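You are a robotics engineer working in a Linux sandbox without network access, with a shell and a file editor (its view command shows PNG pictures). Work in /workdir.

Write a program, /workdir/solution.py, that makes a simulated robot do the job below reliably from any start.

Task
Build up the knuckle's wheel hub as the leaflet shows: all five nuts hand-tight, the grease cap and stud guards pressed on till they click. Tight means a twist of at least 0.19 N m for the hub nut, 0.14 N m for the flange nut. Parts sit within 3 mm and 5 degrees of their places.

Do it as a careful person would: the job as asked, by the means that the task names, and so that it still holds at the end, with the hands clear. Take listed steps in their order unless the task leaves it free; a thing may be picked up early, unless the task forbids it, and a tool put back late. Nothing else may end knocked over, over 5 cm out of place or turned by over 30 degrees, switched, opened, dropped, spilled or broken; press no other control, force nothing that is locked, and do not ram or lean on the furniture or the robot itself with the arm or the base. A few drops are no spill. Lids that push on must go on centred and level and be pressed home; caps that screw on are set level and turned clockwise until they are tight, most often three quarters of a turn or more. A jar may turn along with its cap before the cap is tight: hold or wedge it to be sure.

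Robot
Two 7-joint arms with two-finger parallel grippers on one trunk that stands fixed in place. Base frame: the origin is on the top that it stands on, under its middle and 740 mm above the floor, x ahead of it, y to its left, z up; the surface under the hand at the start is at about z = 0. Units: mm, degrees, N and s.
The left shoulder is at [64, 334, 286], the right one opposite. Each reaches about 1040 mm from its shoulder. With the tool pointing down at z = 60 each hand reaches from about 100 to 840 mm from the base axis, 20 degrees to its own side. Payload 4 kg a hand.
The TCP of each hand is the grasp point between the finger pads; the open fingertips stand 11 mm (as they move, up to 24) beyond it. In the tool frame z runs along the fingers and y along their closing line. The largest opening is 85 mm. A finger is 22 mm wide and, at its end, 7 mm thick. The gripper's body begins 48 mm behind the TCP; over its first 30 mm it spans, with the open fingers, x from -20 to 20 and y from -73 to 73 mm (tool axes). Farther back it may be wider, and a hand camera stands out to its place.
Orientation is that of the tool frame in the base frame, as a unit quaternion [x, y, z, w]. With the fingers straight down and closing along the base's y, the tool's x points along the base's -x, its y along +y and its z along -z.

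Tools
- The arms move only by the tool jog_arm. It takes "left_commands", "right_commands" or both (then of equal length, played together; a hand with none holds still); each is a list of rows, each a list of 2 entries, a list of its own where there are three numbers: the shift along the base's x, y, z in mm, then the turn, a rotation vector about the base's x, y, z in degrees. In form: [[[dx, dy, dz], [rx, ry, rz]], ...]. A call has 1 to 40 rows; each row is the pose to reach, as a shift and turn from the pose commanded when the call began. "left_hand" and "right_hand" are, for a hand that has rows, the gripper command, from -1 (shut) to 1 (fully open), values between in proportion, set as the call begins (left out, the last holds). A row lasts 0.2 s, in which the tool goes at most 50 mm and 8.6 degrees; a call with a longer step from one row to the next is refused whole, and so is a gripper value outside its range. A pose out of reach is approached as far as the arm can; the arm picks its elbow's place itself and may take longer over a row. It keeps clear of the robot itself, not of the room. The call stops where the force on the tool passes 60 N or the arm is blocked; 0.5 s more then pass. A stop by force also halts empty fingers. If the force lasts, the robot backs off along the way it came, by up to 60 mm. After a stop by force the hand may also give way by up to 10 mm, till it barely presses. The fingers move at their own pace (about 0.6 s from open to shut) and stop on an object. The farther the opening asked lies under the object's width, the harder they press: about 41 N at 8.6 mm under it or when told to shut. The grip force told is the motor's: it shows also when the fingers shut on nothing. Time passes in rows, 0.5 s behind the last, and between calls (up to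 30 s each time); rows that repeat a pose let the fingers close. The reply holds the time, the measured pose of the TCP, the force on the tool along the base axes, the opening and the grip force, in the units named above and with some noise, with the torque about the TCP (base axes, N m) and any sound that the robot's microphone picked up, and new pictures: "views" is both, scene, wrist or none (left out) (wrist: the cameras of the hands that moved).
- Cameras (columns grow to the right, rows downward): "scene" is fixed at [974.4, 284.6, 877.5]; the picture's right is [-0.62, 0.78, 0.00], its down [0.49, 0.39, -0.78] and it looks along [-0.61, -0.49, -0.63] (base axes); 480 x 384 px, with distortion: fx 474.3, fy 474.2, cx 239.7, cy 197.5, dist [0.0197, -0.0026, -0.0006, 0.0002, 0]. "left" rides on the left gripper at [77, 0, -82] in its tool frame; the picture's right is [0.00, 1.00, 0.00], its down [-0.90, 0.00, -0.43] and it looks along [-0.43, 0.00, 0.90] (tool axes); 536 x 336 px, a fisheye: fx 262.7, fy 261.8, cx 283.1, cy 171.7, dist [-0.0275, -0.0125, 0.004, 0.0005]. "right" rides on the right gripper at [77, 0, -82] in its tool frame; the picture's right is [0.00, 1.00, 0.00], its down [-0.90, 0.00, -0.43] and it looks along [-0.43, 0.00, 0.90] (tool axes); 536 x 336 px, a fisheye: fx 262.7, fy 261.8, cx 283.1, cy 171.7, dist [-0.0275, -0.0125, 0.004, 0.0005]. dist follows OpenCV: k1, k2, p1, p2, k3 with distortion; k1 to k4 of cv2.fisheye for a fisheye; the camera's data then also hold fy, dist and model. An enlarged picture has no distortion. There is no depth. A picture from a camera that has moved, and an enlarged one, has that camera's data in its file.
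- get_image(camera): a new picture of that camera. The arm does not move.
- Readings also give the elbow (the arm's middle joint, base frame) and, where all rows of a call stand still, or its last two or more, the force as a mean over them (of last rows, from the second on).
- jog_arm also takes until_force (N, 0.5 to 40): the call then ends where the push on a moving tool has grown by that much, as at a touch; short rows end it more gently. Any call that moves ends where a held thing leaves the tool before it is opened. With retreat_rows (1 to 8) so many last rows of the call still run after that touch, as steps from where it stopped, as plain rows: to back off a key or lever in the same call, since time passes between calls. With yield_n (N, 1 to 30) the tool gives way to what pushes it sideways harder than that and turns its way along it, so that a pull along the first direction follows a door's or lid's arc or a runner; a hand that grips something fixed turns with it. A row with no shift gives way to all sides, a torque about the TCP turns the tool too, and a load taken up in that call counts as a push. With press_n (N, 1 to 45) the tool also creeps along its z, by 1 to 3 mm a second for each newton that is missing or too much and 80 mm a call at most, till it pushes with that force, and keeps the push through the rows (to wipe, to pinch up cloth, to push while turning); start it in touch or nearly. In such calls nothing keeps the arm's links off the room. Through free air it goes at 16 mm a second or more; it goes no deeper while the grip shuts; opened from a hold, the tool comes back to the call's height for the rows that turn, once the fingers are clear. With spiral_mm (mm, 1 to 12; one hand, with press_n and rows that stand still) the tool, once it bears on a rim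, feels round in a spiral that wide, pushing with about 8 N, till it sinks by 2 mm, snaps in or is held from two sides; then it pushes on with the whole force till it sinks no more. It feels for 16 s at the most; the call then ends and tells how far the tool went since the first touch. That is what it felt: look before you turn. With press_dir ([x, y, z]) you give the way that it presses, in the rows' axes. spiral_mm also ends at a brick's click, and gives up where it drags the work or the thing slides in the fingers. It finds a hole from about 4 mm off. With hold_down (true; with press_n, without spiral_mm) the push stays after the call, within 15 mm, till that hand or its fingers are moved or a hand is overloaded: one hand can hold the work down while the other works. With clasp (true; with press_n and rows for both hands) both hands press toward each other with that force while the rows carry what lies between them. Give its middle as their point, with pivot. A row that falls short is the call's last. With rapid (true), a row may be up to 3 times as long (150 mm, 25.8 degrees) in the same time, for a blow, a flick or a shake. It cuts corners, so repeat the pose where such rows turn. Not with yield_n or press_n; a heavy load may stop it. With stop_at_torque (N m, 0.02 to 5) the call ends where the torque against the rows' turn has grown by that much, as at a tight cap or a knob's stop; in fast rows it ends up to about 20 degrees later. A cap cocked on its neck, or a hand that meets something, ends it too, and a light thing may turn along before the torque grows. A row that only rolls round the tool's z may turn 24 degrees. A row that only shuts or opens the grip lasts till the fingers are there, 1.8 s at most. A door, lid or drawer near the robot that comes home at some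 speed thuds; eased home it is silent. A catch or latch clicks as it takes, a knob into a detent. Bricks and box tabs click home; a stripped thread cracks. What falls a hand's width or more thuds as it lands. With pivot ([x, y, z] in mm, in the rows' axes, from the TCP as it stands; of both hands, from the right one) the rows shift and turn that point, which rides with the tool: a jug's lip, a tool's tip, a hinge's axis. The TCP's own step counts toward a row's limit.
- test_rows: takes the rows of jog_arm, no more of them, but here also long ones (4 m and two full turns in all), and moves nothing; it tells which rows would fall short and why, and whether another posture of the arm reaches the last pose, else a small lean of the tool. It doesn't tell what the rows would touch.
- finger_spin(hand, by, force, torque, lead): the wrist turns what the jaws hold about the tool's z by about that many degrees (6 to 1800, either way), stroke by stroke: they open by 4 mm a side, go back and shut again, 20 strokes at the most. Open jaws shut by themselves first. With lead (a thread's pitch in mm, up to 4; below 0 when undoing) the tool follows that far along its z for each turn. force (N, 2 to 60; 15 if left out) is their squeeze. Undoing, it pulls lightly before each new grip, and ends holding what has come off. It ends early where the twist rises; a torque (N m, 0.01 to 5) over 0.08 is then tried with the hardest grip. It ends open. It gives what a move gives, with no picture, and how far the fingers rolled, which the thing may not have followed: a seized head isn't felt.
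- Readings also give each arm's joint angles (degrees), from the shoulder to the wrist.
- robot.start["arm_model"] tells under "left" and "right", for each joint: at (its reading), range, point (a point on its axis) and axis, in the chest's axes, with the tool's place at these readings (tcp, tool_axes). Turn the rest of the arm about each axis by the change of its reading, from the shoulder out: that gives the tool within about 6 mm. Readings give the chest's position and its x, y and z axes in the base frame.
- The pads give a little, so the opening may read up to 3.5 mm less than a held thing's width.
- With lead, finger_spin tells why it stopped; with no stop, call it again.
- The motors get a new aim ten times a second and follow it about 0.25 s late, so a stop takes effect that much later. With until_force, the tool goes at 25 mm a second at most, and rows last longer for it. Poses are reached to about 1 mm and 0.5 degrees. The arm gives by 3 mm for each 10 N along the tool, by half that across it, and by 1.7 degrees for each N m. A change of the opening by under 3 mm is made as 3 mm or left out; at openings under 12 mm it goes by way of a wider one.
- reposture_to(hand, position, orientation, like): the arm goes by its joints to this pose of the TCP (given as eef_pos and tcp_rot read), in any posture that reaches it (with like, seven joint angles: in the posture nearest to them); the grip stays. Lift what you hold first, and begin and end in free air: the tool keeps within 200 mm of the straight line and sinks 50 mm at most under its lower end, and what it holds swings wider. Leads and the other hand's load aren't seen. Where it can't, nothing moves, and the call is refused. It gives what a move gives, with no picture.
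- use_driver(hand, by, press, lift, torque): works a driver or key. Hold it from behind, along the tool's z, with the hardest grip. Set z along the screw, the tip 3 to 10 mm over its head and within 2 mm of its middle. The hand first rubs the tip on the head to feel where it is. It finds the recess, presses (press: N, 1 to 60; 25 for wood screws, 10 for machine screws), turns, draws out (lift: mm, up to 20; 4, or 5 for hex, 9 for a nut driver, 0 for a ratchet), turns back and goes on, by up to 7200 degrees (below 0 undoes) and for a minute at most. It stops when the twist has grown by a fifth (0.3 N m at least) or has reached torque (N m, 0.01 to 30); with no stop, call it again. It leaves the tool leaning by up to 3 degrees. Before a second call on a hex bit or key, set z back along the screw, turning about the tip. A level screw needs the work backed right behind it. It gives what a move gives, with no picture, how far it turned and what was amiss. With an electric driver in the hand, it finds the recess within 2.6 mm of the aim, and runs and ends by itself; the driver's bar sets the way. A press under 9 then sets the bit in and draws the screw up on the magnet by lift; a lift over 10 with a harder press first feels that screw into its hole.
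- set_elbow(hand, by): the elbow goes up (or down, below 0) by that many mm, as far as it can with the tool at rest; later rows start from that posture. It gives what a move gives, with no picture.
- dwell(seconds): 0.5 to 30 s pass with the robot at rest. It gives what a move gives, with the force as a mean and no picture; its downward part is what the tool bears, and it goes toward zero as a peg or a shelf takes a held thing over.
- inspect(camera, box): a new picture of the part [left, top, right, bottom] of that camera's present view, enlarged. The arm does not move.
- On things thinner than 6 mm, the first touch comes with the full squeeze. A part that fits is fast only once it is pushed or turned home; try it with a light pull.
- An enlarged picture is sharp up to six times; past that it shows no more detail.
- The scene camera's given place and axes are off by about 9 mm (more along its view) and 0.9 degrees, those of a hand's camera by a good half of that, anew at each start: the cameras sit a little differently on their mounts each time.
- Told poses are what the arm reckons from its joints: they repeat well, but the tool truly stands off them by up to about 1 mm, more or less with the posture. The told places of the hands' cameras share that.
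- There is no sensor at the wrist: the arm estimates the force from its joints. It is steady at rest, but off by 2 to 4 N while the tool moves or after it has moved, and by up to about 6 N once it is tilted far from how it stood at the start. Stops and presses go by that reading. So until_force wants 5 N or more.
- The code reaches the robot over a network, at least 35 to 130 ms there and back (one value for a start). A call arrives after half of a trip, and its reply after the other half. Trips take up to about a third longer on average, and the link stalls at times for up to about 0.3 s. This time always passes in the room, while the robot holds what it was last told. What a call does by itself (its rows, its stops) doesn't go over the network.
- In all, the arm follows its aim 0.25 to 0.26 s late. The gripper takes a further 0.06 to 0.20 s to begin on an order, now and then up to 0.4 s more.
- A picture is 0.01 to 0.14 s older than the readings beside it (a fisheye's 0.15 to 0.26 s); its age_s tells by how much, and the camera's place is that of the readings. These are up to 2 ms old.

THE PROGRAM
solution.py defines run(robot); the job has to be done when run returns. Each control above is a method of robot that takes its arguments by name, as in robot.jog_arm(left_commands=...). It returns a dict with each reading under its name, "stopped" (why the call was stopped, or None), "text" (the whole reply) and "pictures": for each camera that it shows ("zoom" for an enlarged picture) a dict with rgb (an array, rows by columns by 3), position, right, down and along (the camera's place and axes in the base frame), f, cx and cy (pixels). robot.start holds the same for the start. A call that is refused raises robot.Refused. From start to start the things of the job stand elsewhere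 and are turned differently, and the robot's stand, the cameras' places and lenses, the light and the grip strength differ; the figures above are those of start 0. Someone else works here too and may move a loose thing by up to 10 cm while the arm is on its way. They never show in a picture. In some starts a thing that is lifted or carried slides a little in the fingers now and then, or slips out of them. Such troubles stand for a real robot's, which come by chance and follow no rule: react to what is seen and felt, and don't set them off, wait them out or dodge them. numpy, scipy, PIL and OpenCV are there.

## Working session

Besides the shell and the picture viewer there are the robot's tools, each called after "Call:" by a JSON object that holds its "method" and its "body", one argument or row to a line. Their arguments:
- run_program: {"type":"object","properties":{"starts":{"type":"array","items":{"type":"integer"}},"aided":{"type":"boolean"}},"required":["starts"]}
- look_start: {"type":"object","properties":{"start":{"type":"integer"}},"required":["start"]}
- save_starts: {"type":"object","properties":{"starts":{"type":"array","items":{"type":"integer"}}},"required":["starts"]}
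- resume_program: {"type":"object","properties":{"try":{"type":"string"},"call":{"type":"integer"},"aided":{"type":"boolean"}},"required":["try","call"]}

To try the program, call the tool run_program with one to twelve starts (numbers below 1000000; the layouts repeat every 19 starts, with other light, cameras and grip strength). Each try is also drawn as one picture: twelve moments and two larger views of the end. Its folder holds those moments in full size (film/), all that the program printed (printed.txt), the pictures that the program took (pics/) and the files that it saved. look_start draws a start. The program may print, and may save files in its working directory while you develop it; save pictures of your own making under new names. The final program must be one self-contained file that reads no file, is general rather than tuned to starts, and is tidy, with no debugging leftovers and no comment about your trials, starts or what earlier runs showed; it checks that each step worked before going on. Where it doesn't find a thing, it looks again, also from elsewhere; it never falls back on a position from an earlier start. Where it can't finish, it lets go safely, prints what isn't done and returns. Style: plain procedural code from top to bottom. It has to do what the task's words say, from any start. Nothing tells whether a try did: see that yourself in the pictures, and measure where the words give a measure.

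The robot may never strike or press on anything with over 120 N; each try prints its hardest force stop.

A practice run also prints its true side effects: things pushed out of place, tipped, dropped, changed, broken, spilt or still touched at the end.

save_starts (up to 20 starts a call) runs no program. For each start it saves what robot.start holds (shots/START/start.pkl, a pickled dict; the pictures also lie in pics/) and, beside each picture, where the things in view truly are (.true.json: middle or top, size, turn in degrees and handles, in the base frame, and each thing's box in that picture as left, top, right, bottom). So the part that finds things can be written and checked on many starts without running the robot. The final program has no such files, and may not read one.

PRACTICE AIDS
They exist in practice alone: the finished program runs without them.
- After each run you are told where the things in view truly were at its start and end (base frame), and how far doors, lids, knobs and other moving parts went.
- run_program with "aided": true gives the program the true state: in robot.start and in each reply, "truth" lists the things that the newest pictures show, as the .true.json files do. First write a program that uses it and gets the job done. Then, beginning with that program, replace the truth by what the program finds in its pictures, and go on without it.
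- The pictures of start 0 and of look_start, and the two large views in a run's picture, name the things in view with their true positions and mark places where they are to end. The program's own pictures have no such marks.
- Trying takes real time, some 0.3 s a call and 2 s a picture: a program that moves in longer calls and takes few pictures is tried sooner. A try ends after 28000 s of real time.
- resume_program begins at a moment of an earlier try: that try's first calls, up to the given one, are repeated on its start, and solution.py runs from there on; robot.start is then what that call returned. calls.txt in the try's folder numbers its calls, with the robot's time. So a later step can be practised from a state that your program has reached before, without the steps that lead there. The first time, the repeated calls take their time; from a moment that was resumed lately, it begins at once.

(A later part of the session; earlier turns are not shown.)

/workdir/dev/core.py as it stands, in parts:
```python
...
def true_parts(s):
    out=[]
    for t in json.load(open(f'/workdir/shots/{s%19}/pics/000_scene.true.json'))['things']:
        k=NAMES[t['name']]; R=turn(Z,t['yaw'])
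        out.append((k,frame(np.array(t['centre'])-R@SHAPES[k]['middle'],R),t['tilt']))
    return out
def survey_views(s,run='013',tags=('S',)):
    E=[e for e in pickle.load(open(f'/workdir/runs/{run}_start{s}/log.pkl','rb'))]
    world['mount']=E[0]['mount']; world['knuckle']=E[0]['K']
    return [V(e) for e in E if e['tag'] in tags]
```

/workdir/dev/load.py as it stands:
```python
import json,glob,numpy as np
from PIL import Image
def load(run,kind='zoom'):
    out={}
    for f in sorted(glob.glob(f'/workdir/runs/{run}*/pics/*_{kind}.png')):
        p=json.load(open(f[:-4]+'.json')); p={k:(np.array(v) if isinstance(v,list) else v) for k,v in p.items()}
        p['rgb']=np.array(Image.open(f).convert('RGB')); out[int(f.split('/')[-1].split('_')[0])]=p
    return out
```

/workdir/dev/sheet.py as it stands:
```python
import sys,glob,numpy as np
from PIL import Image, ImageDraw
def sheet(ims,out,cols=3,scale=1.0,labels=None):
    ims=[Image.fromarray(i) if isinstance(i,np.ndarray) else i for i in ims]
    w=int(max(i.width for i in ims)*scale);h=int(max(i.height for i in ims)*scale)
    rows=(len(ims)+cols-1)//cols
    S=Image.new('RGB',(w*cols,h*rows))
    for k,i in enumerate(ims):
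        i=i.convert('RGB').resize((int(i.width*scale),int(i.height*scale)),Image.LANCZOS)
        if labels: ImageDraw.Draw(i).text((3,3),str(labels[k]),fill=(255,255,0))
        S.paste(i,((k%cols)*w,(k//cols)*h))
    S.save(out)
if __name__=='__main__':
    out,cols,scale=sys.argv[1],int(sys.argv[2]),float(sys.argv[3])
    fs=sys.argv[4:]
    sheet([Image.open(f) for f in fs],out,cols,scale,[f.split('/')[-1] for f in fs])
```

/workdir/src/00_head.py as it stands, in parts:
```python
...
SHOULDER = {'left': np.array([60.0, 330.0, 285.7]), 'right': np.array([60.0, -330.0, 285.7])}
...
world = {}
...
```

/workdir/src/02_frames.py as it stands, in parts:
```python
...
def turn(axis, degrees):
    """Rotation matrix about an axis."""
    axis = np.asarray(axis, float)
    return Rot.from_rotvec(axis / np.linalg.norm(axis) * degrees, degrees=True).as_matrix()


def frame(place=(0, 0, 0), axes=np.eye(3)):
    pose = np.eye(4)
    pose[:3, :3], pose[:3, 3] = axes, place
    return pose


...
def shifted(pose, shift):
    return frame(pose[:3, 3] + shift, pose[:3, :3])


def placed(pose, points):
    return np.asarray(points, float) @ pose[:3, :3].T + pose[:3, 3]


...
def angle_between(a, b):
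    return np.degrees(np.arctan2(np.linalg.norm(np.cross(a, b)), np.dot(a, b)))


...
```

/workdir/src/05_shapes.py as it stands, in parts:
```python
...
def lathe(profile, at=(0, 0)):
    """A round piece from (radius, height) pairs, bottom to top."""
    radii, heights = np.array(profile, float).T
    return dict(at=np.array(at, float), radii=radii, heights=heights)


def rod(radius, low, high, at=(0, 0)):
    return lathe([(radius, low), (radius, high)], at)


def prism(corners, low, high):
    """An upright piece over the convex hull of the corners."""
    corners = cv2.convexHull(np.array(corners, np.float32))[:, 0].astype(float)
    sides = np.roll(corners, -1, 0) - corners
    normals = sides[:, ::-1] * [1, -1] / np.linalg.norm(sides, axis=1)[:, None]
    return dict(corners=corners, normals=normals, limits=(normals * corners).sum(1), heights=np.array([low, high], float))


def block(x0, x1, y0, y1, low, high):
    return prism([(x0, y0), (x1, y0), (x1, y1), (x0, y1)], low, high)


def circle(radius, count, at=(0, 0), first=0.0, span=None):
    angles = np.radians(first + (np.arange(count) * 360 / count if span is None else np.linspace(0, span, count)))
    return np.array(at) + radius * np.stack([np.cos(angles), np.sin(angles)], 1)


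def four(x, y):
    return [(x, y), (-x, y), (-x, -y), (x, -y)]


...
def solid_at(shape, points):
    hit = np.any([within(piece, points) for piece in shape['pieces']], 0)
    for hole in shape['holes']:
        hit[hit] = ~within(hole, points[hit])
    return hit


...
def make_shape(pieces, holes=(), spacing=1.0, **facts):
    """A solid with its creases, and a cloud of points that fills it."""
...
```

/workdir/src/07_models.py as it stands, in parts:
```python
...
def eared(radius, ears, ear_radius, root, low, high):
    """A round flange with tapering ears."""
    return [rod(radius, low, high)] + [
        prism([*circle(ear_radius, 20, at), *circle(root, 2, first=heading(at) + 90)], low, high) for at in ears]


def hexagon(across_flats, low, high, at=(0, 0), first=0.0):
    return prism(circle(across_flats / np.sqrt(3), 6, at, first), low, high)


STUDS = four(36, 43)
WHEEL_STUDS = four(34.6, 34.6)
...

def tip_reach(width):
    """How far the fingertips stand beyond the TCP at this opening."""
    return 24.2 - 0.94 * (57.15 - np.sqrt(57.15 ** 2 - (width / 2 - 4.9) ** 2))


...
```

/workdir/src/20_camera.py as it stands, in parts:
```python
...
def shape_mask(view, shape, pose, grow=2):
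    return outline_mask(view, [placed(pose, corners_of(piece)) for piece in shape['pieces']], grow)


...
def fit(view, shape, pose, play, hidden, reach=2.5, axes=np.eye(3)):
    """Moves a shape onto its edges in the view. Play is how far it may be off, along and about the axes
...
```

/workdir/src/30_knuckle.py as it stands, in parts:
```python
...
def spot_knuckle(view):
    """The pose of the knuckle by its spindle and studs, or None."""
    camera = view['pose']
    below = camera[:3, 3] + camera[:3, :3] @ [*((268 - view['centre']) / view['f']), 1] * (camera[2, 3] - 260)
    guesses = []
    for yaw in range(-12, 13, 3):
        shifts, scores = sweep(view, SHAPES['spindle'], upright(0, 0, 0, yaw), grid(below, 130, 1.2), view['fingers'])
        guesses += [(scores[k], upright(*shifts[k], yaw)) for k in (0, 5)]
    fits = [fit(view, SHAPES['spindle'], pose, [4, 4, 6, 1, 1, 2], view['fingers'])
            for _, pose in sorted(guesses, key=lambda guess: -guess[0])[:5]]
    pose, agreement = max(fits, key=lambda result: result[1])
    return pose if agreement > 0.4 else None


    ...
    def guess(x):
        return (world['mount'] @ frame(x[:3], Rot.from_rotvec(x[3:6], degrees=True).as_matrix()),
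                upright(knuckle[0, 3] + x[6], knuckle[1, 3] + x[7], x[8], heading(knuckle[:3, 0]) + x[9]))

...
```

View /workdir/v/a.png

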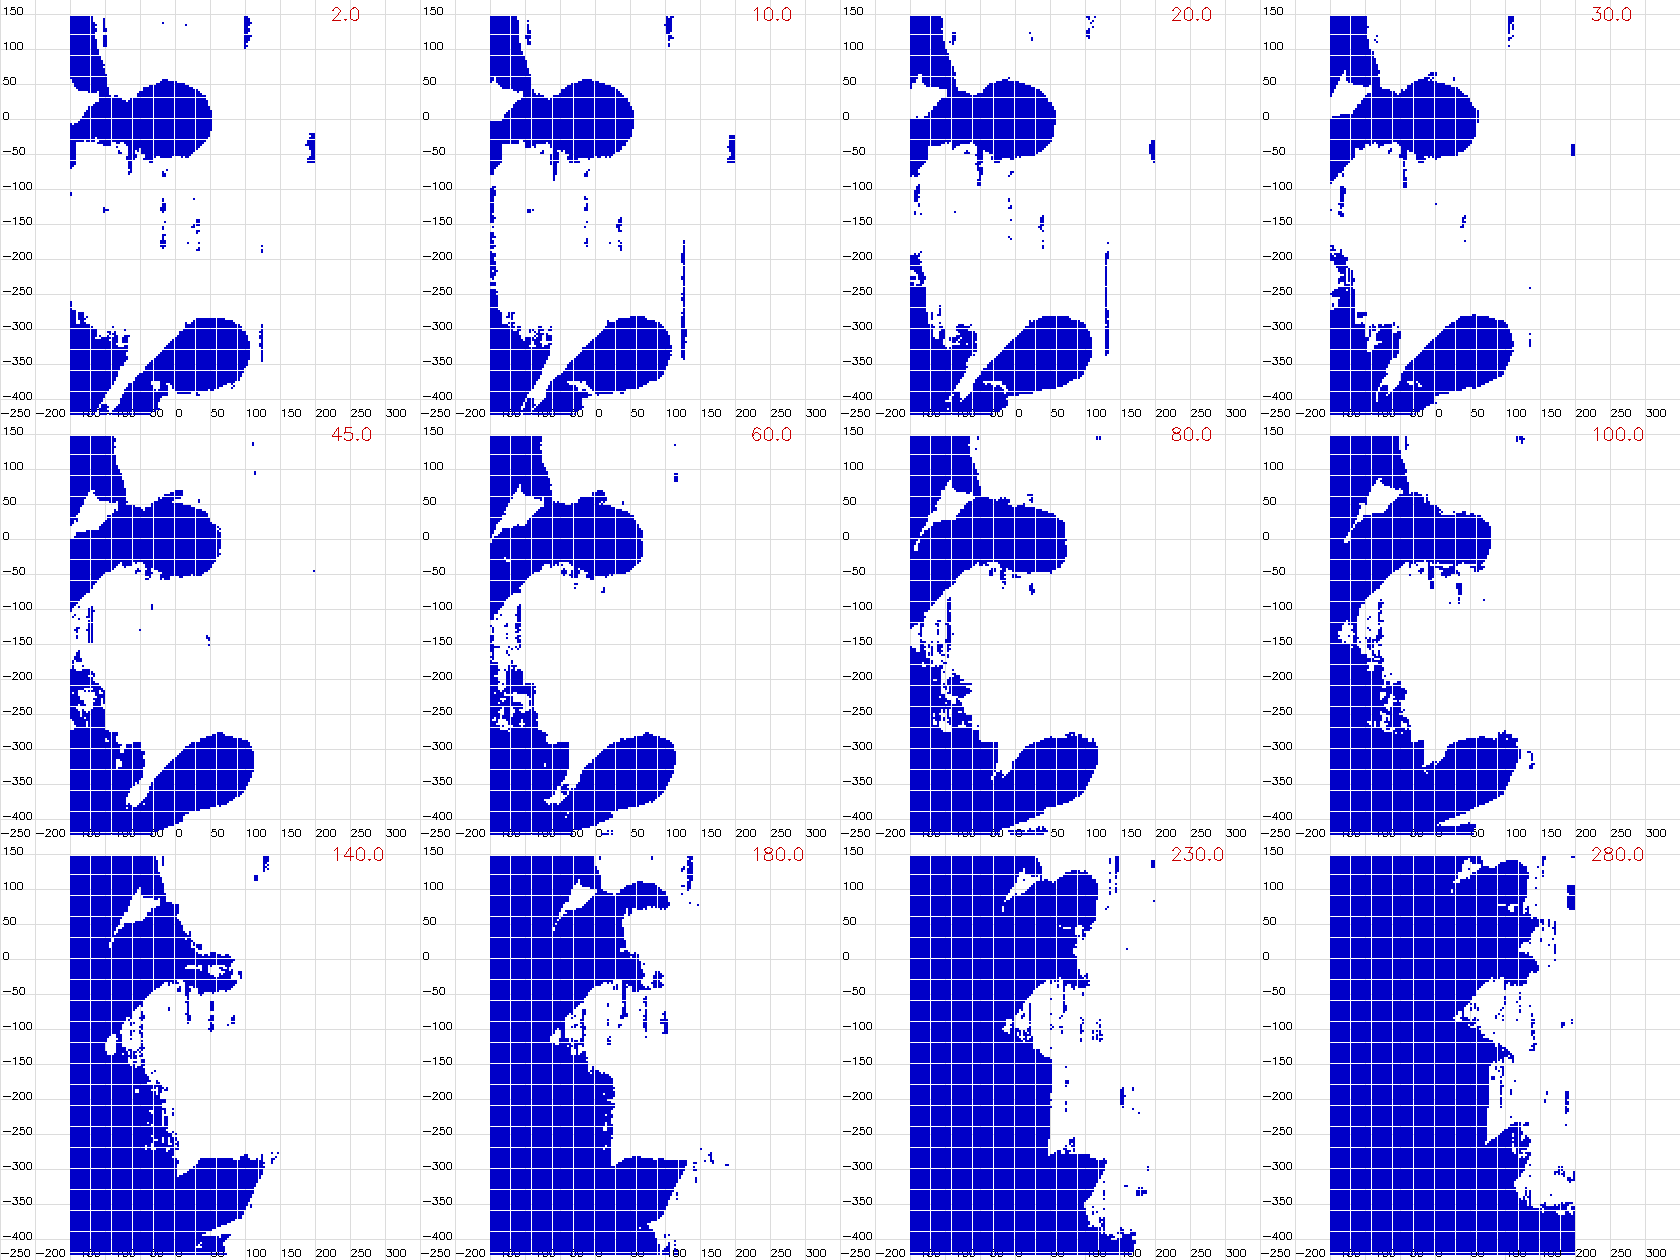

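View /workdir/v/b.png

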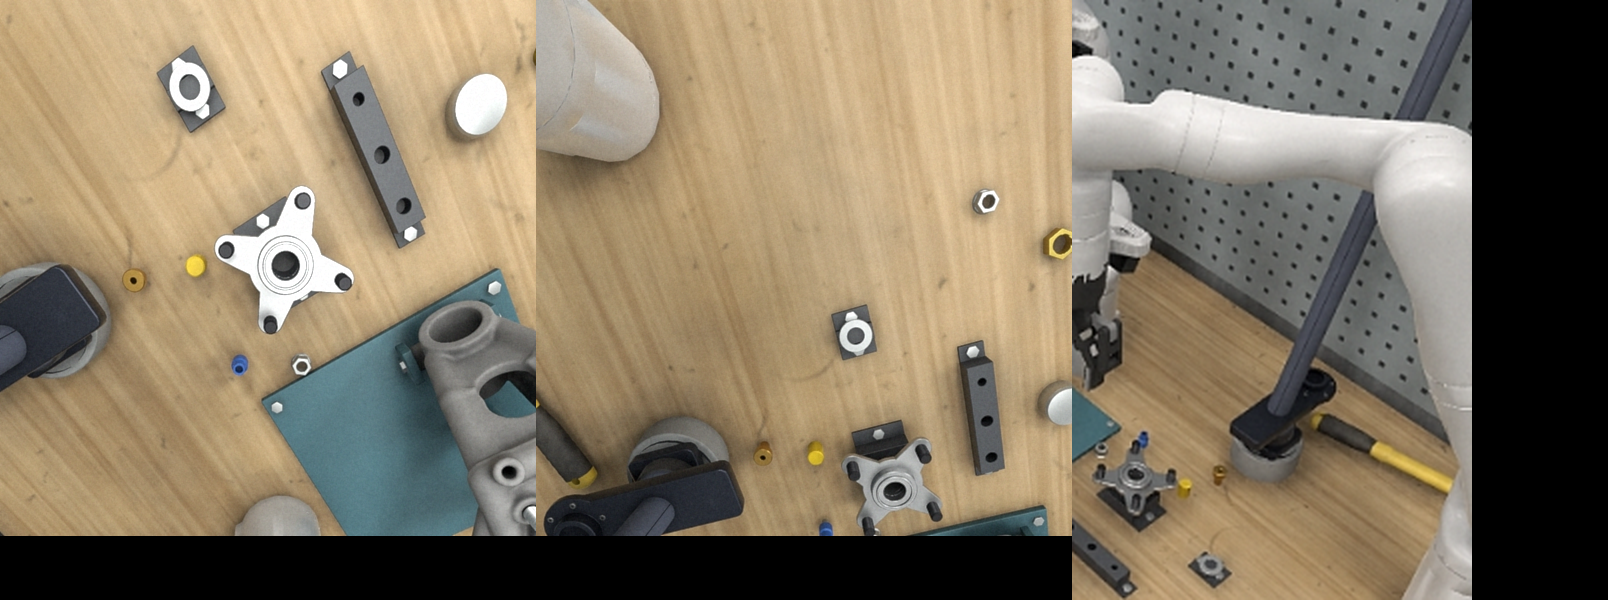

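```bash
cd /workdir && python3 - <<'E'
s=open('src/07_models.py').read()
a=s.index("STUDS = four"); b=s.index("def tip_reach")
new='''def bolted(half_x, half_y):
    """The foot plate of a fixture with its two bolts."""
    return [block(-half_x, half_x, -half_y, half_y, 0, 3)] + [rod(5.6, 3, 7, (0, s * (half_y - 8))) for s in (1, -1)]


STUDS = four(36, 43)
WHEEL_STUDS = four(34.6, 34.6)
EARS = [(90, 64), (90, -64)]

# A part's frame has z along its axis, pointing up once it is fitted. "rests" are the tilts at which it can lie
# on the bench; "period" is the turn after which it looks the same (0 for round parts).
SHAPES = {
    'bush': make_shape(
        [lathe([(4.6, 0), (5.6, 1), (5.6, 20), (10, 20), (10, 29.2), (9.2, 30)])], [rod(3.2, 0, 30)],
        colour='gold', rests=(0, 78, 90, 180), period=0),
    'sensor': make_shape(
        [lathe([(3.7, 0), (3.7, 14), (8, 14), (8, 26.4), (6, 28), (6, 38)])], [rod(3.8, 30, 38)],
        colour='blue', rests=(0, 90, 180), period=0),
    'shield': make_shape(
        [rod(68, 0, 2), prism([(0, 0), *circle(99.2, 33, first=50, span=160)], 0, 16)],
        [rod(39, 0, 2), rod(96.8, 2, 16)] + [rod(5.7, 0, 2, at[::-1]) for at in STUDS], 2.5,
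        colour='dark', rests=(0,), period=360),
    'bearing': make_shape(
        [lathe([(31, 0), (31, 25.3), (26, 25.3), (26, 43), (25.2, 44), (21.7, 44), (21.7, 47.2), (21.1, 48)])]
        + eared(39, [at[::-1] for at in STUDS], 12, 24, 25.3, 30.6),
        [rod(18.5, 0, 48)] + [rod(5.7, 25.3, 30.6, at[::-1]) for at in STUDS], 2.0,
        colour='grey', rests=(0, 180), period=180),
    'flange nut': make_shape(
        [rod(10.5, 0, 1.4), hexagon(16.2, 1.4, 13, first=30)], [rod(5.8, 0, 13)],
        colour='grey', rests=(0, 90, 180), period=60),
    'seal': make_shape([rod(28.5, 0, 8)], [rod(22, 0, 8)], 2.0, colour='red', rests=(0,), period=0),
    'hub': make_shape(
        [lathe([(18, 0), (18, 46), (23, 46), (23, 61.2), (22.2, 62), (19, 62), (19, 65.7)])]
        + eared(30.6, WHEEL_STUDS, 10.2, 19.5, 46, 52) + [lathe([(6, 52), (6, 74.2), (4.6, 76)], at) for at in WHEEL_STUDS],
        [rod(11.5, 0, 64), rod(17.2, 64, 65.7)], 2.0, colour='grey', rests=(0, 57, 180), period=90),
    'washer': make_shape([rod(16, 0, 3)], [rod(8.5, 0, 3)], 1.5, colour='bright', rests=(0,), period=0),
    'hub nut': make_shape([hexagon(24, 0, 13, first=30)], [rod(8.6, 0, 13)], colour='gold', rests=(0, 90), period=60),
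    'cap': make_shape(
        [lathe([(21.6, 0), (21.6, 21), (20, 24)])], [rod(19.6, 0, 20)], 1.5, colour='grey', rests=(0, 90, 180), period=0),
    'guard': make_shape(
        [lathe([(8.6, 0), (8.6, 23), (8, 25)])], [rod(6, 0, 22)], colour='yellow', rests=(0, 90, 180), period=0),
    'hub holder': make_shape(
        [block(-28.5, 28.5, -28.5, 28.5, 3, 28)] + bolted(28.5, 44.5), [rod(19.3, 4, 28)], 2.0,
        colour='dark', rests=(0,), period=180),
    'rack': make_shape(
        [block(-14.5, 14.5, -56, 56, 3, 27)] + bolted(14.5, 73), [rod(5.2, 7, 27, (0, y)) for y in (-40, 0, 40)], 2.0,
        colour='dark', rests=(0,), period=180),
    'washer rest': make_shape(
        [block(-16, 16, -7.5, 7.5, 3, 12)] + bolted(17, 22.5), [], 1.5, colour='dark', rests=(0,), period=180),
}
FIXTURES = ('hub holder', 'rack', 'washer rest')

SPINDLE = make_shape([lathe([(11, 232), (11, 271), (8, 275.8), (8, 290.3), (6.6, 292)])]
                     + [lathe([(5, 232), (5, 250.2), (3.6, 252)], at) for at in STUDS])
PLATE = make_shape([block(-190, 68, -139, 126, 0, 10)], spacing=3.0)
KNUCKLE = make_shape(
    [rod(7, 10, 16, (x, y)) for x in (-178, 57) for y in (-126, 113)]
    + [rod(25, 10, 150), rod(15, 10, 165, (25, -115)), block(-58, 52, 65, 112, 10, 45), block(-48, 42, 50, 130, 25, 80),
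       block(-52, 54, 30, 121, 80, 125), block(-56, 64, 0, 108, 125, 170), rod(60, 226, 229),
       prism([(-56, 94), (56, 94), (80, 50), (80, -60), (55, -80), (-66, -80), (-75, -20)], 150, 224),
       prism([(-149, -62), (-149, -100), (-60, -85), (-60, 5)], 150, 195),
       prism([(-112, -48), (-100, -74), (-60, -80), (-60, 0)], 195, 214),
       prism([(-40, -85), (55, -75), (50, -143), (5, -143)], 160, 216)]
    + [rod(16, 186, 224, at) for at in EARS], spacing=3.0)
TRUNK = make_shape(
    [rod(54, 0, 85), block(-110, 76, -37, 37, 80, 108), rod(25, 100, 600, (8, 0))]
    + [lathe([(48, 0), (48, 150), (72, 210), (72, 340)], at[:2]) for at in SHOULDER.values()], spacing=4.0)
BENCH = np.array([[-200.0, -990.0], [520.0, 390.0]])


'''
open('src/07_models.py','w').write(s[:a]+new+s[b:])
s=open('src/30_knuckle.py').read().replace("SHAPES['spindle']","SPINDLE"); open('src/30_knuckle.py','w').write(s)
E
cat > src/35_finding.py <<'E'


# ---------------------------------------------------------------- finding the loose things

def bench_under(view, pixels):
    """Where the rays through the pixels meet the bench."""
    camera = view['pose']
    rays = np.concatenate([(pixels - view['centre']) / view['f'], np.ones_like(pixels[..., :1])], -1) @ camera[:3, :3].T
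    return camera[:2, 3] + rays[..., :2] * camera[2, 3] / np.maximum(-rays[..., 2:], 0.3)


def pixels_of(view):
    rows, columns = view['rgb'].shape[:2]
    return np.stack(np.meshgrid(np.arange(columns), np.arange(rows)), -1).astype(float)


def hues(view):
    """Redness, yellowness and brightness of each pixel."""
    return view['tone'] @ np.array([[1, 0, 1 / 3], [-1, 1, 1 / 3], [0, -1, 1 / 3]], np.float32)


def blocked(view):
    """The pixels in which the bench is out of sight for good."""
    spots = bench_under(view, pixels_of(view))
    beyond = ((spots < BENCH[0]) | (spots > BENCH[1])).any(2)
    return (beyond | view['fingers'] | shape_mask(view, KNUCKLE, world['knuckle'])
            | shape_mask(view, SPINDLE, world['knuckle']) | shape_mask(view, TRUNK, np.eye(4)))


def learn_wood(view):
    """Takes the bench's colour as the measure for all other colours."""
    world['wood'] = np.median(hues(view)[~blocked(view) & ~shape_mask(view, PLATE, world['knuckle'])], 0)


def colours(view):
    if 'colours' not in view:
        red, yellow, bright = (hues(view) - world['wood']).transpose(2, 0, 1)
        grey = (yellow < -0.09) & (yellow > -0.45) & (red > -0.3)
        view['colours'] = {'grey': grey, 'dark': grey & (bright < -0.3), 'bright': grey & (bright > -0.4),
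                           'gold': (yellow > 0.13) & (red < 0.35), 'yellow': yellow > 0.4,
                           'red': (red > 0.2) & (yellow < 0.2), 'blue': yellow < -0.42}
    return view['colours']


def resting_axes(shape):
    """The ways in which a thing can lie, in steps fine enough for matching its outline."""
    step = np.clip(700 / shape['size'].max(), 6, 20)
    ways = []
    for tilt in shape['rests']:
        period = shape['period'] if tilt % 180 == 0 else 360
        ways += [turn(Z, yaw) @ turn(Y, tilt) for yaw in np.linspace(0, period, max(1, round(period / step)), False)]
    return ways


def laid(shape, axes, spot, level):
    """The pose of a thing that rests at that level with its middle over the spot."""
    return frame([*(spot - (axes @ shape['middle'])[:2]), level - (shape['hull'] @ axes[2]).min()], axes)


def stencil(shape, pose, eye, cell):
    """The thing's outline as the eye sees it on the bench, weighted against a band round it, and its corner."""
    points = placed(pose, shape['filling'])
    flat = eye[:2] + (points[:, :2] - eye[:2]) * eye[2] / (eye[2] - points[:, 2:])
    corner = flat.min(0) - 2 * cell
    cells = np.round((flat - corner) / cell).astype(int)
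    inner = np.zeros(cells.max(0) + 3, np.uint8)
    inner[cells[:, 0], cells[:, 1]] = 1
    band = cv2.dilate(inner, np.ones((5, 5))) - inner
    return (inner / inner.sum() - band / band.sum()).astype(np.float32), corner


def likeness(view, shape, axes, spot, level, signs, cell, half):
    """The pose within half of the spot whose outline best matches the signed colour mask, and how well (up to 1)."""
    eye = view['pose'][:3, 3]
    pose = laid(shape, axes, spot, level)
    weights, corner = stencil(shape, pose, eye, cell)
    count = int(half / cell)
    low = corner - count * cell
    to_view = np.array([[view['f'], 0, view['centre'][0]], [0, view['f'], view['centre'][1]], [0, 0, 1]]) @ view['pose'][:3, :3].T
    patch = cv2.warpPerspective(signs, to_view @ np.c_[cell * Y, cell * X, [*low, 0] - eye],
                                (weights.shape[1] + 2 * count, weights.shape[0] + 2 * count), flags=cv2.WARP_INVERSE_MAP | 1)
    scores = cv2.matchTemplate(patch, weights, cv2.TM_CCORR)
    best = np.array(np.unravel_index(scores.argmax(), scores.shape))
    shrink = 1 - placed(pose, shape['middle'])[2] / eye[2]
    return shifted(pose, [*((best - count) * cell * shrink), 0]), float(scores.max())
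E
cat > /tmp/a.py <<'E'
exec(open('/workdir/dev/core.py').read())
ims=[]
pal={'grey':(150,150,150),'dark':(40,40,40),'bright':(240,240,240),'gold':(255,130,0),'yellow':(255,255,0),'red':(255,0,0),'blue':(0,0,255)}
for s,ks in ((9,(0,1,5)),(6,(1,4,7)),(2,(2,4,6))):
    k0=survey_views(s,tags=('K0',))[0]; learn_wood(k0); print(world['wood'])
    vs=survey_views(s)
    for k in ks:
        v=vs[k]; im=np.zeros_like(v['rgb']); im[:]=(120,90,60)
        for n,m in colours(v).items(): im[m]=pal[n]
        b=blocked(v); im[b]=im[b]//2+np.array([0,80,0],np.uint8)
        ims.append(im)
sheet(ims,'/workdir/v/a.png',3)
E
time python3 /tmp/a.py
```

```text
[0.19 0.33 5.  ]
[0.13 0.24 5.17]
[0.15 0.22 5.03]
real	0m2.953s
user	0m2.895s
sys	0m0.389s
```

View /workdir/v/a.png

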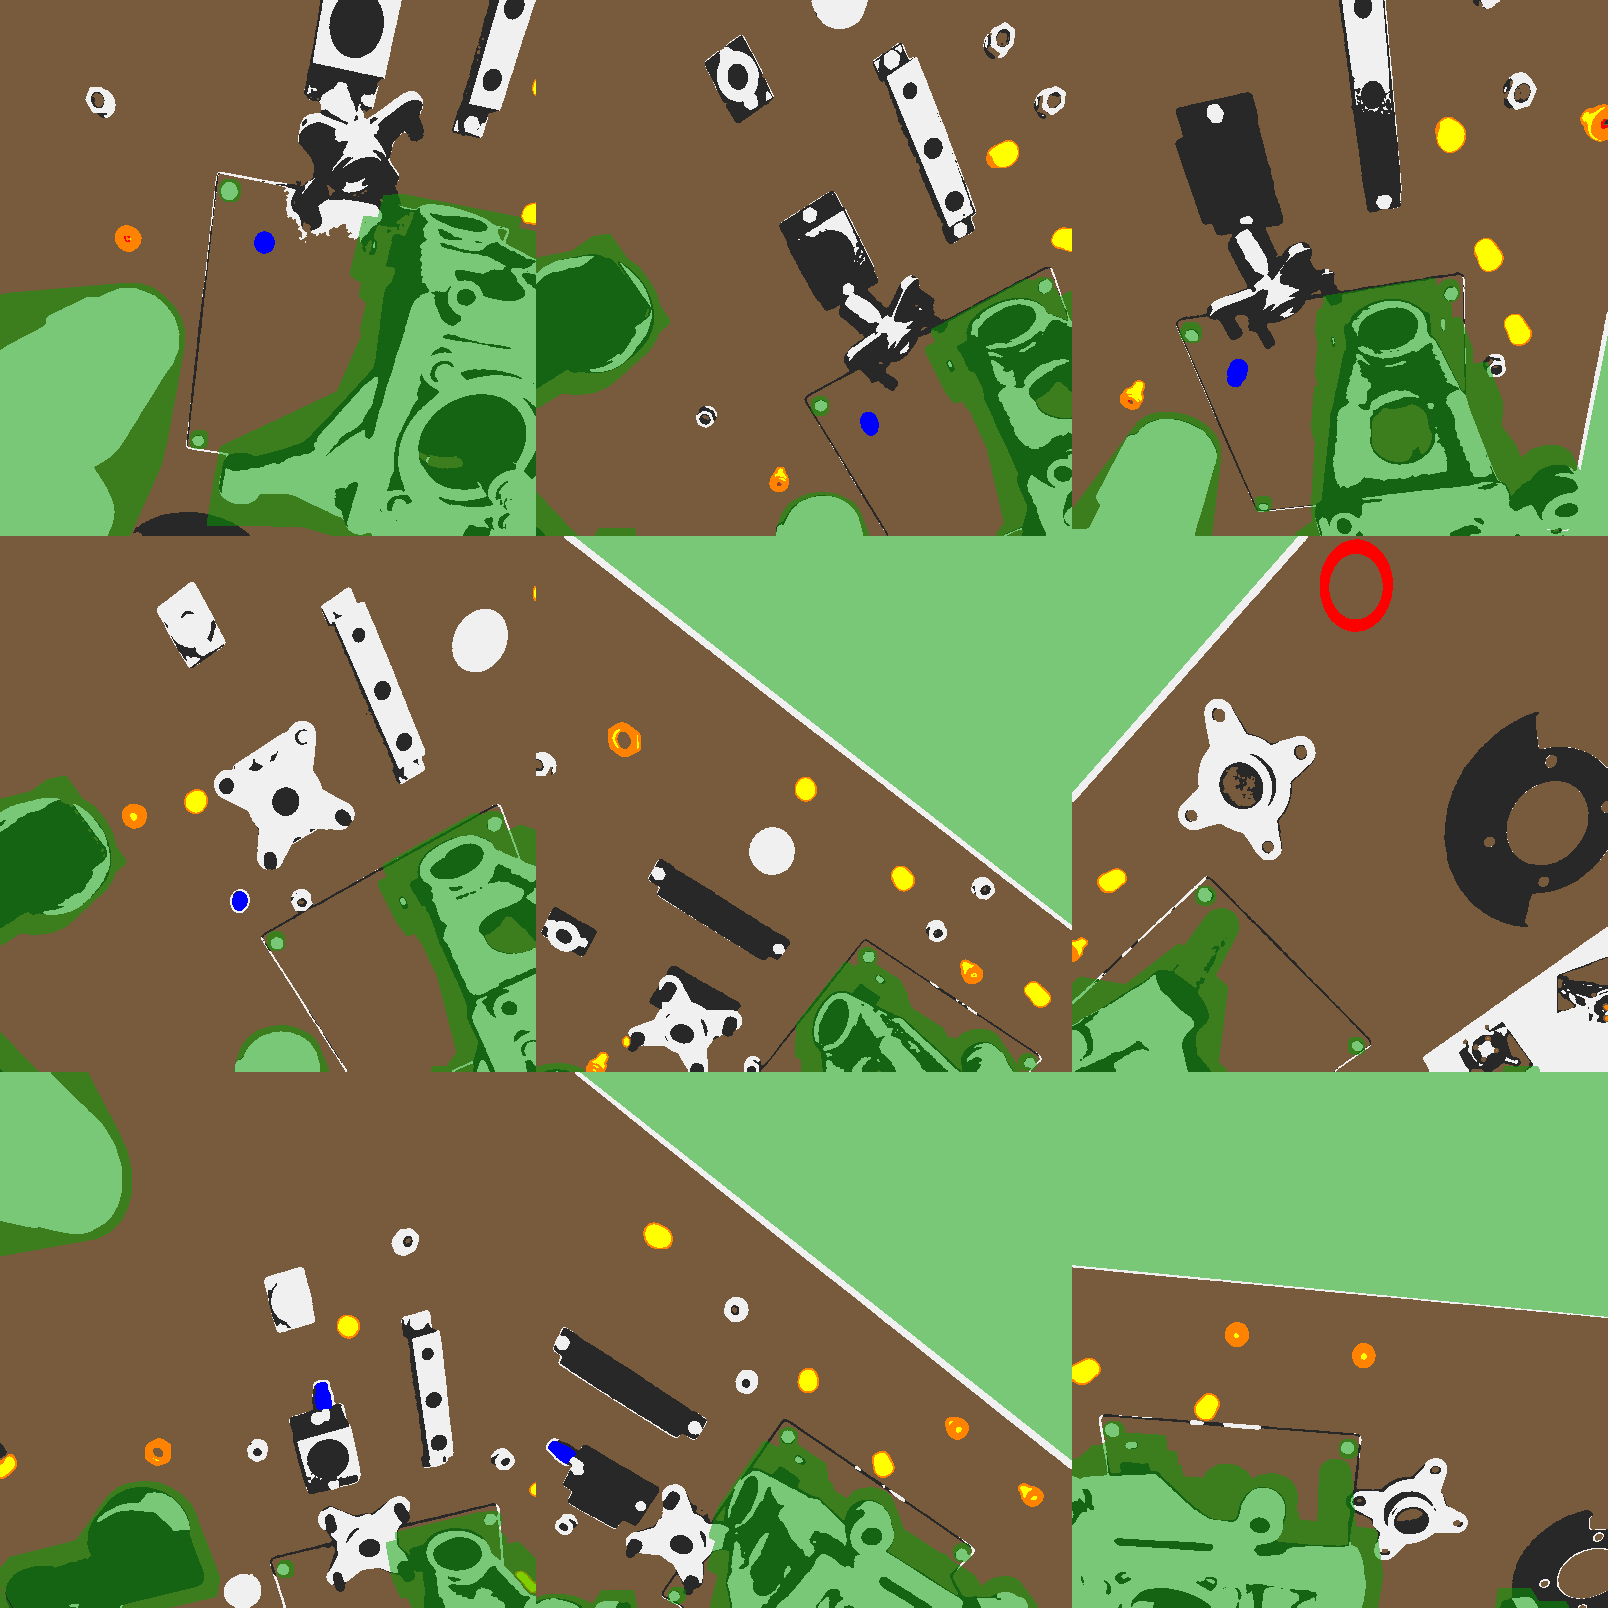

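```bash
cd /workdir && python3 - <<'E'
s=open('src/07_models.py').read()
s=s.replace("colour='dark'","colour='grey'").replace("[520.0, 390.0]","[512.0, 390.0]").replace("colour='blue', rests","colour='blue', bare=14, rests")
open('src/07_models.py','w').write(s)
s=open('src/35_finding.py').read()
s=s.replace("'dark': grey & (bright < -0.3), 'bright': grey & (bright > -0.4),","'bright': grey & (bright > -0.22),")
s=s.replace("points = placed(pose, shape['filling'])\n    flat","points = placed(pose, shape['filling'][shape['filling'][:, 2] > shape.get('bare', 0)])\n    flat")
s+='''

def levels_at(spot, things):
    """The heights on which a thing near the spot may rest."""
    levels = {0.0}
    if solid_at(PLATE, placed(np.linalg.inv(world['knuckle']), [[*spot, 5]]))[0]:
        levels = {10.0}
    for thing in things:
        if thing['kind'] in FIXTURES and np.linalg.norm(thing['pose'][:2, 3] - spot) < 25:
            levels = {SHAPES[thing['kind']]['level']}
    return levels


def settle(view, kind, pose, hidden, reach=3.0):
    """Fits a resting thing to its edges. Gives the pose and the agreement."""
    tipped = 10 < angle_between(pose[:3, 2], Z) < 170
    play = [4, 4, 3, 8, 8, 10] if tipped else [4, 4, 3, 0.3, 0.3, 10]
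    return fit(view, SHAPES[kind], pose, play, hidden, reach)


def guesses_for(view, kind, spot, half, hidden, things):
    """The likeliest poses of a thing near the spot, by its outline in its colour."""
    shape = SHAPES[kind]
    signs = np.where(hidden, 0, colours(view)[shape['colour']] - 0.5).astype(np.float32)
    cell = max(1.5, shape['size'].max() / 36)
    signs = cv2.GaussianBlur(signs, (0, 0), 0.4 * cell * view['f'] / view['pose'][2, 3])
    shrink = 1 - shape['size'][2] / 2 / view['pose'][2, 3]
    spot = view['pose'][:2, 3] + (spot - view['pose'][:2, 3]) * shrink
    rough = [likeness(view, shape, axes, spot, 0.0, signs, cell, half) for axes in resting_axes(shape)]
    fine = []
    for pose, score in sorted(rough, key=lambda guess: -guess[1])[:4]:
        middle = placed(pose, shape['middle'])[:2]
        fine += [likeness(view, shape, pose[:3, :3], middle, level, signs, cell, 10) for level in levels_at(middle, things)]
    return sorted(fine, key=lambda guess: -guess[1])
'''
open('src/35_finding.py','w').write(s)
s=open('src/07_models.py').read()
s=s.replace("[rod(19.3, 4, 28)], 2.0,\n        colour='grey', rests=(0,), period=180)","[rod(19.3, 4, 28)], 2.0,\n        colour='grey', rests=(0,), period=180, level=4.0)")
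s=s.replace("(-40, 0, 40)], 2.0,\n        colour='grey', rests=(0,), period=180)","(-40, 0, 40)], 2.0,\n        colour='grey', rests=(0,), period=180, level=0.0)")
s=s.replace("[], 1.5, colour='grey', rests=(0,), period=180)","[], 1.5,\n        colour='grey', rests=(0,), period=180, level=12.0)")
open('src/07_models.py','w').write(s)
E
cat > /tmp/a.py <<'E'
exec(open('/workdir/dev/core.py').read())
def blobs(view,colour,hidden):
    m=(colours(view)[colour]&~hidden).astype(np.uint8)
    m=cv2.morphologyEx(m,cv2.MORPH_OPEN,np.ones((4,4)))
    n,lab,st,cen=cv2.connectedComponentsWithStats(cv2.dilate(m,np.ones((3,3))))
    out=[]
    for k in range(1,n):
        sp=bench_under(view,np.argwhere((lab==k)&(m>0))[:,::-1].astype(float))
        area=len(sp)*(view['pose'][2,3]/view['f'])**2
        if area>60: out.append(((sp.min(0)+sp.max(0))/2,np.ptp(sp,axis=0).max(),area))
    return out
for s,ks in ((9,(0,1)),(2,(2,))):
    learn_wood(survey_views(s,tags=('K0',))[0]); vs=survey_views(s); T=true_parts(s)
    for k in ks:
        v=vs[k]; hid=blocked(v); print('start',s,'view',k)
        for col in ('grey','gold','blue','red'):
          for spot,ext,area in blobs(v,col,hid):
            t0=time.time(); res=[]
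            for kind,sh in SHAPES.items():
                if {'bright':'grey','yellow':'gold'}.get(sh['colour'],sh['colour'])!=col or ext<.55*sh['size'][:2].max(): continue
                g=guesses_for(v,kind,spot,ext/2+5,hid,[])
                for P,sc in g[:2]:
                    if sc>.45:
                        Q,a=settle(v,kind,P,hid); res.append((a+sc,f'{kind}/{angle_between(Q[:3,2],Z):.0f} {sc:.2f} {a:.2f}'))
            near=min(T,key=lambda t:np.linalg.norm(t[1][:2,3]-spot))
            print(col,spot.round(),round(ext),round(area),'%.1fs'%(time.time()-t0),'TRUE',near[0] if np.linalg.norm(near[1][:2,3]-spot)<40 else None,'|',' ; '.join(r[1] for r in sorted(res)[::-1][:6]))
E
time python3 /tmp/a.py
```

```text
start 9 view 0
grey [ 236. -123.] 173 19471 0.4s TRUE hub | rack/0 0.47 0.54 ; flange nut/90 0.48 0.39
grey [331. -66.] 94 5440 0.4s TRUE None | rack/0 0.48 0.54 ; washer rest/0 0.45 0.42 ; rack/0 0.47 0.31
grey [  23. -142.] 23 557 0.0s TRUE flange nut | flange nut/0 0.68 0.85 ; flange nut/0 0.69 0.81
grey [ 143. -550.] 135 1653 0.3s TRUE None | 
gold [ 403. -160.] 17 237 0.1s TRUE None | 
gold [  50. -242.] 23 529 0.1s TRUE bush | bush/0 0.77 0.83 ; bush/180 0.75 0.57 ; hub nut/80 0.63 0.57 ; hub nut/92 0.63 0.49
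blue [ 174. -224.] 19 355 0.0s TRUE sensor | sensor/180 0.77 0.96 ; sensor/0 0.78 0.95
start 9 view 1
grey [309.  86.] 38 1280 0.1s TRUE cap | 
grey [407.   5.] 25 557 0.1s TRUE flange nut | flange nut/0 0.59 0.83 ; flange nut/0 0.57 0.84
grey [215.  86.] 50 3332 0.2s TRUE washer | flange nut/88 0.45 0.61 ; flange nut/91 0.49 0.53
grey [330. -35.] 158 7499 0.5s TRUE None | flange nut/0 0.59 0.84 ; flange nut/0 0.58 0.83 ; rack/0 0.76 0.55 ; rack/0 0.70 0.34
grey [429. -53.] 25 481 0.1s TRUE flange nut | flange nut/0 0.53 0.83 ; flange nut/0 0.50 0.82
grey [ 231. -118.] 195 12539 0.5s TRUE hub | flange nut/85 0.52 0.74 ; rack/0 0.76 0.43 ; flange nut/93 0.53 0.63 ; rack/0 0.68 0.36
grey [  24. -144.] 25 311 0.1s TRUE flange nut | flange nut/0 0.64 0.86 ; flange nut/0 0.62 0.81
gold [382. -70.] 27 700 0.1s TRUE None | guard/0 0.75 0.87 ; guard/180 0.77 0.67 ; hub nut/92 0.69 0.57 ; hub nut/88 0.69 0.55 ; bush/0 0.71 0.44 ; bush/180 0.66 0.44
gold [ 406. -162.] 24 374 0.1s TRUE None | hub nut/93 0.53 0.82 ; guard/0 0.51 0.83 ; guard/180 0.52 0.72 ; bush/180 0.51 0.60 ; hub nut/86 0.53 0.55 ; bush/0 0.53 0.46
gold [  51. -249.] 30 346 0.1s TRUE bush | bush/0 0.67 0.90 ; hub nut/81 0.65 0.79 ; bush/95 0.57 0.66 ; hub nut/93 0.64 0.57
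blue [ 171. -238.] 28 341 0.1s TRUE sensor | sensor/90 0.72 0.58 ; sensor/91 0.73 0.53
start 2 view 2
grey [323. 205.] 24 571 0.0s TRUE flange nut | flange nut/0 0.56 0.66 ; flange nut/86 0.57 0.60
grey [213. 186.] 50 2449 0.2s TRUE washer | flange nut/92 0.45 0.52
grey [327.  64.] 159 4918 0.3s TRUE None | rack/0 0.77 0.55 ; flange nut/89 0.59 0.59 ; flange nut/92 0.61 0.56 ; rack/0 0.69 0.26
grey [214.  36.] 94 4753 0.4s TRUE None | hub/58 0.45 0.24
grey [144.  54.] 24 381 0.1s TRUE flange nut | flange nut/88 0.56 0.59 ; flange nut/87 0.57 0.57
grey [-115.  125.] 13 78 0.0s TRUE None | 
grey [394. -26.] 26 404 0.1s TRUE flange nut | flange nut/90 0.59 0.59 ; flange nut/92 0.62 0.55
grey [236. -88.] 115 4872 0.3s TRUE hub | rack/0 0.52 0.30 ; rack/0 0.53 0.26
grey [  78. -113.] 48 1031 0.0s TRUE cap | 
gold [261. 149.] 22 450 0.1s TRUE None | guard/0 0.72 0.89 ; bush/0 0.73 0.49 ; guard/180 0.72 0.48 ; bush/180 0.73 0.40 ; hub nut/89 0.56 0.51 ; hub nut/86 0.56 0.39
gold [42. 80.] 30 519 0.1s TRUE hub nut | hub nut/0 0.68 0.75 ; hub nut/0 0.66 0.75
gold [-118.  108.] 27 335 0.1s TRUE None | hub nut/93 0.62 0.74 ; hub nut/87 0.61 0.74 ; bush/81 0.49 0.45 ; bush/79 0.47 0.36
gold [423. -71.] 15 61 0.0s TRUE guard | 
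blue [222.  91.] 28 396 0.0s TRUE sensor | sensor/90 0.83 0.80 ; sensor/90 0.75 0.79
real	0m7.353s
user	0m7.498s
sys	0m0.325s
```

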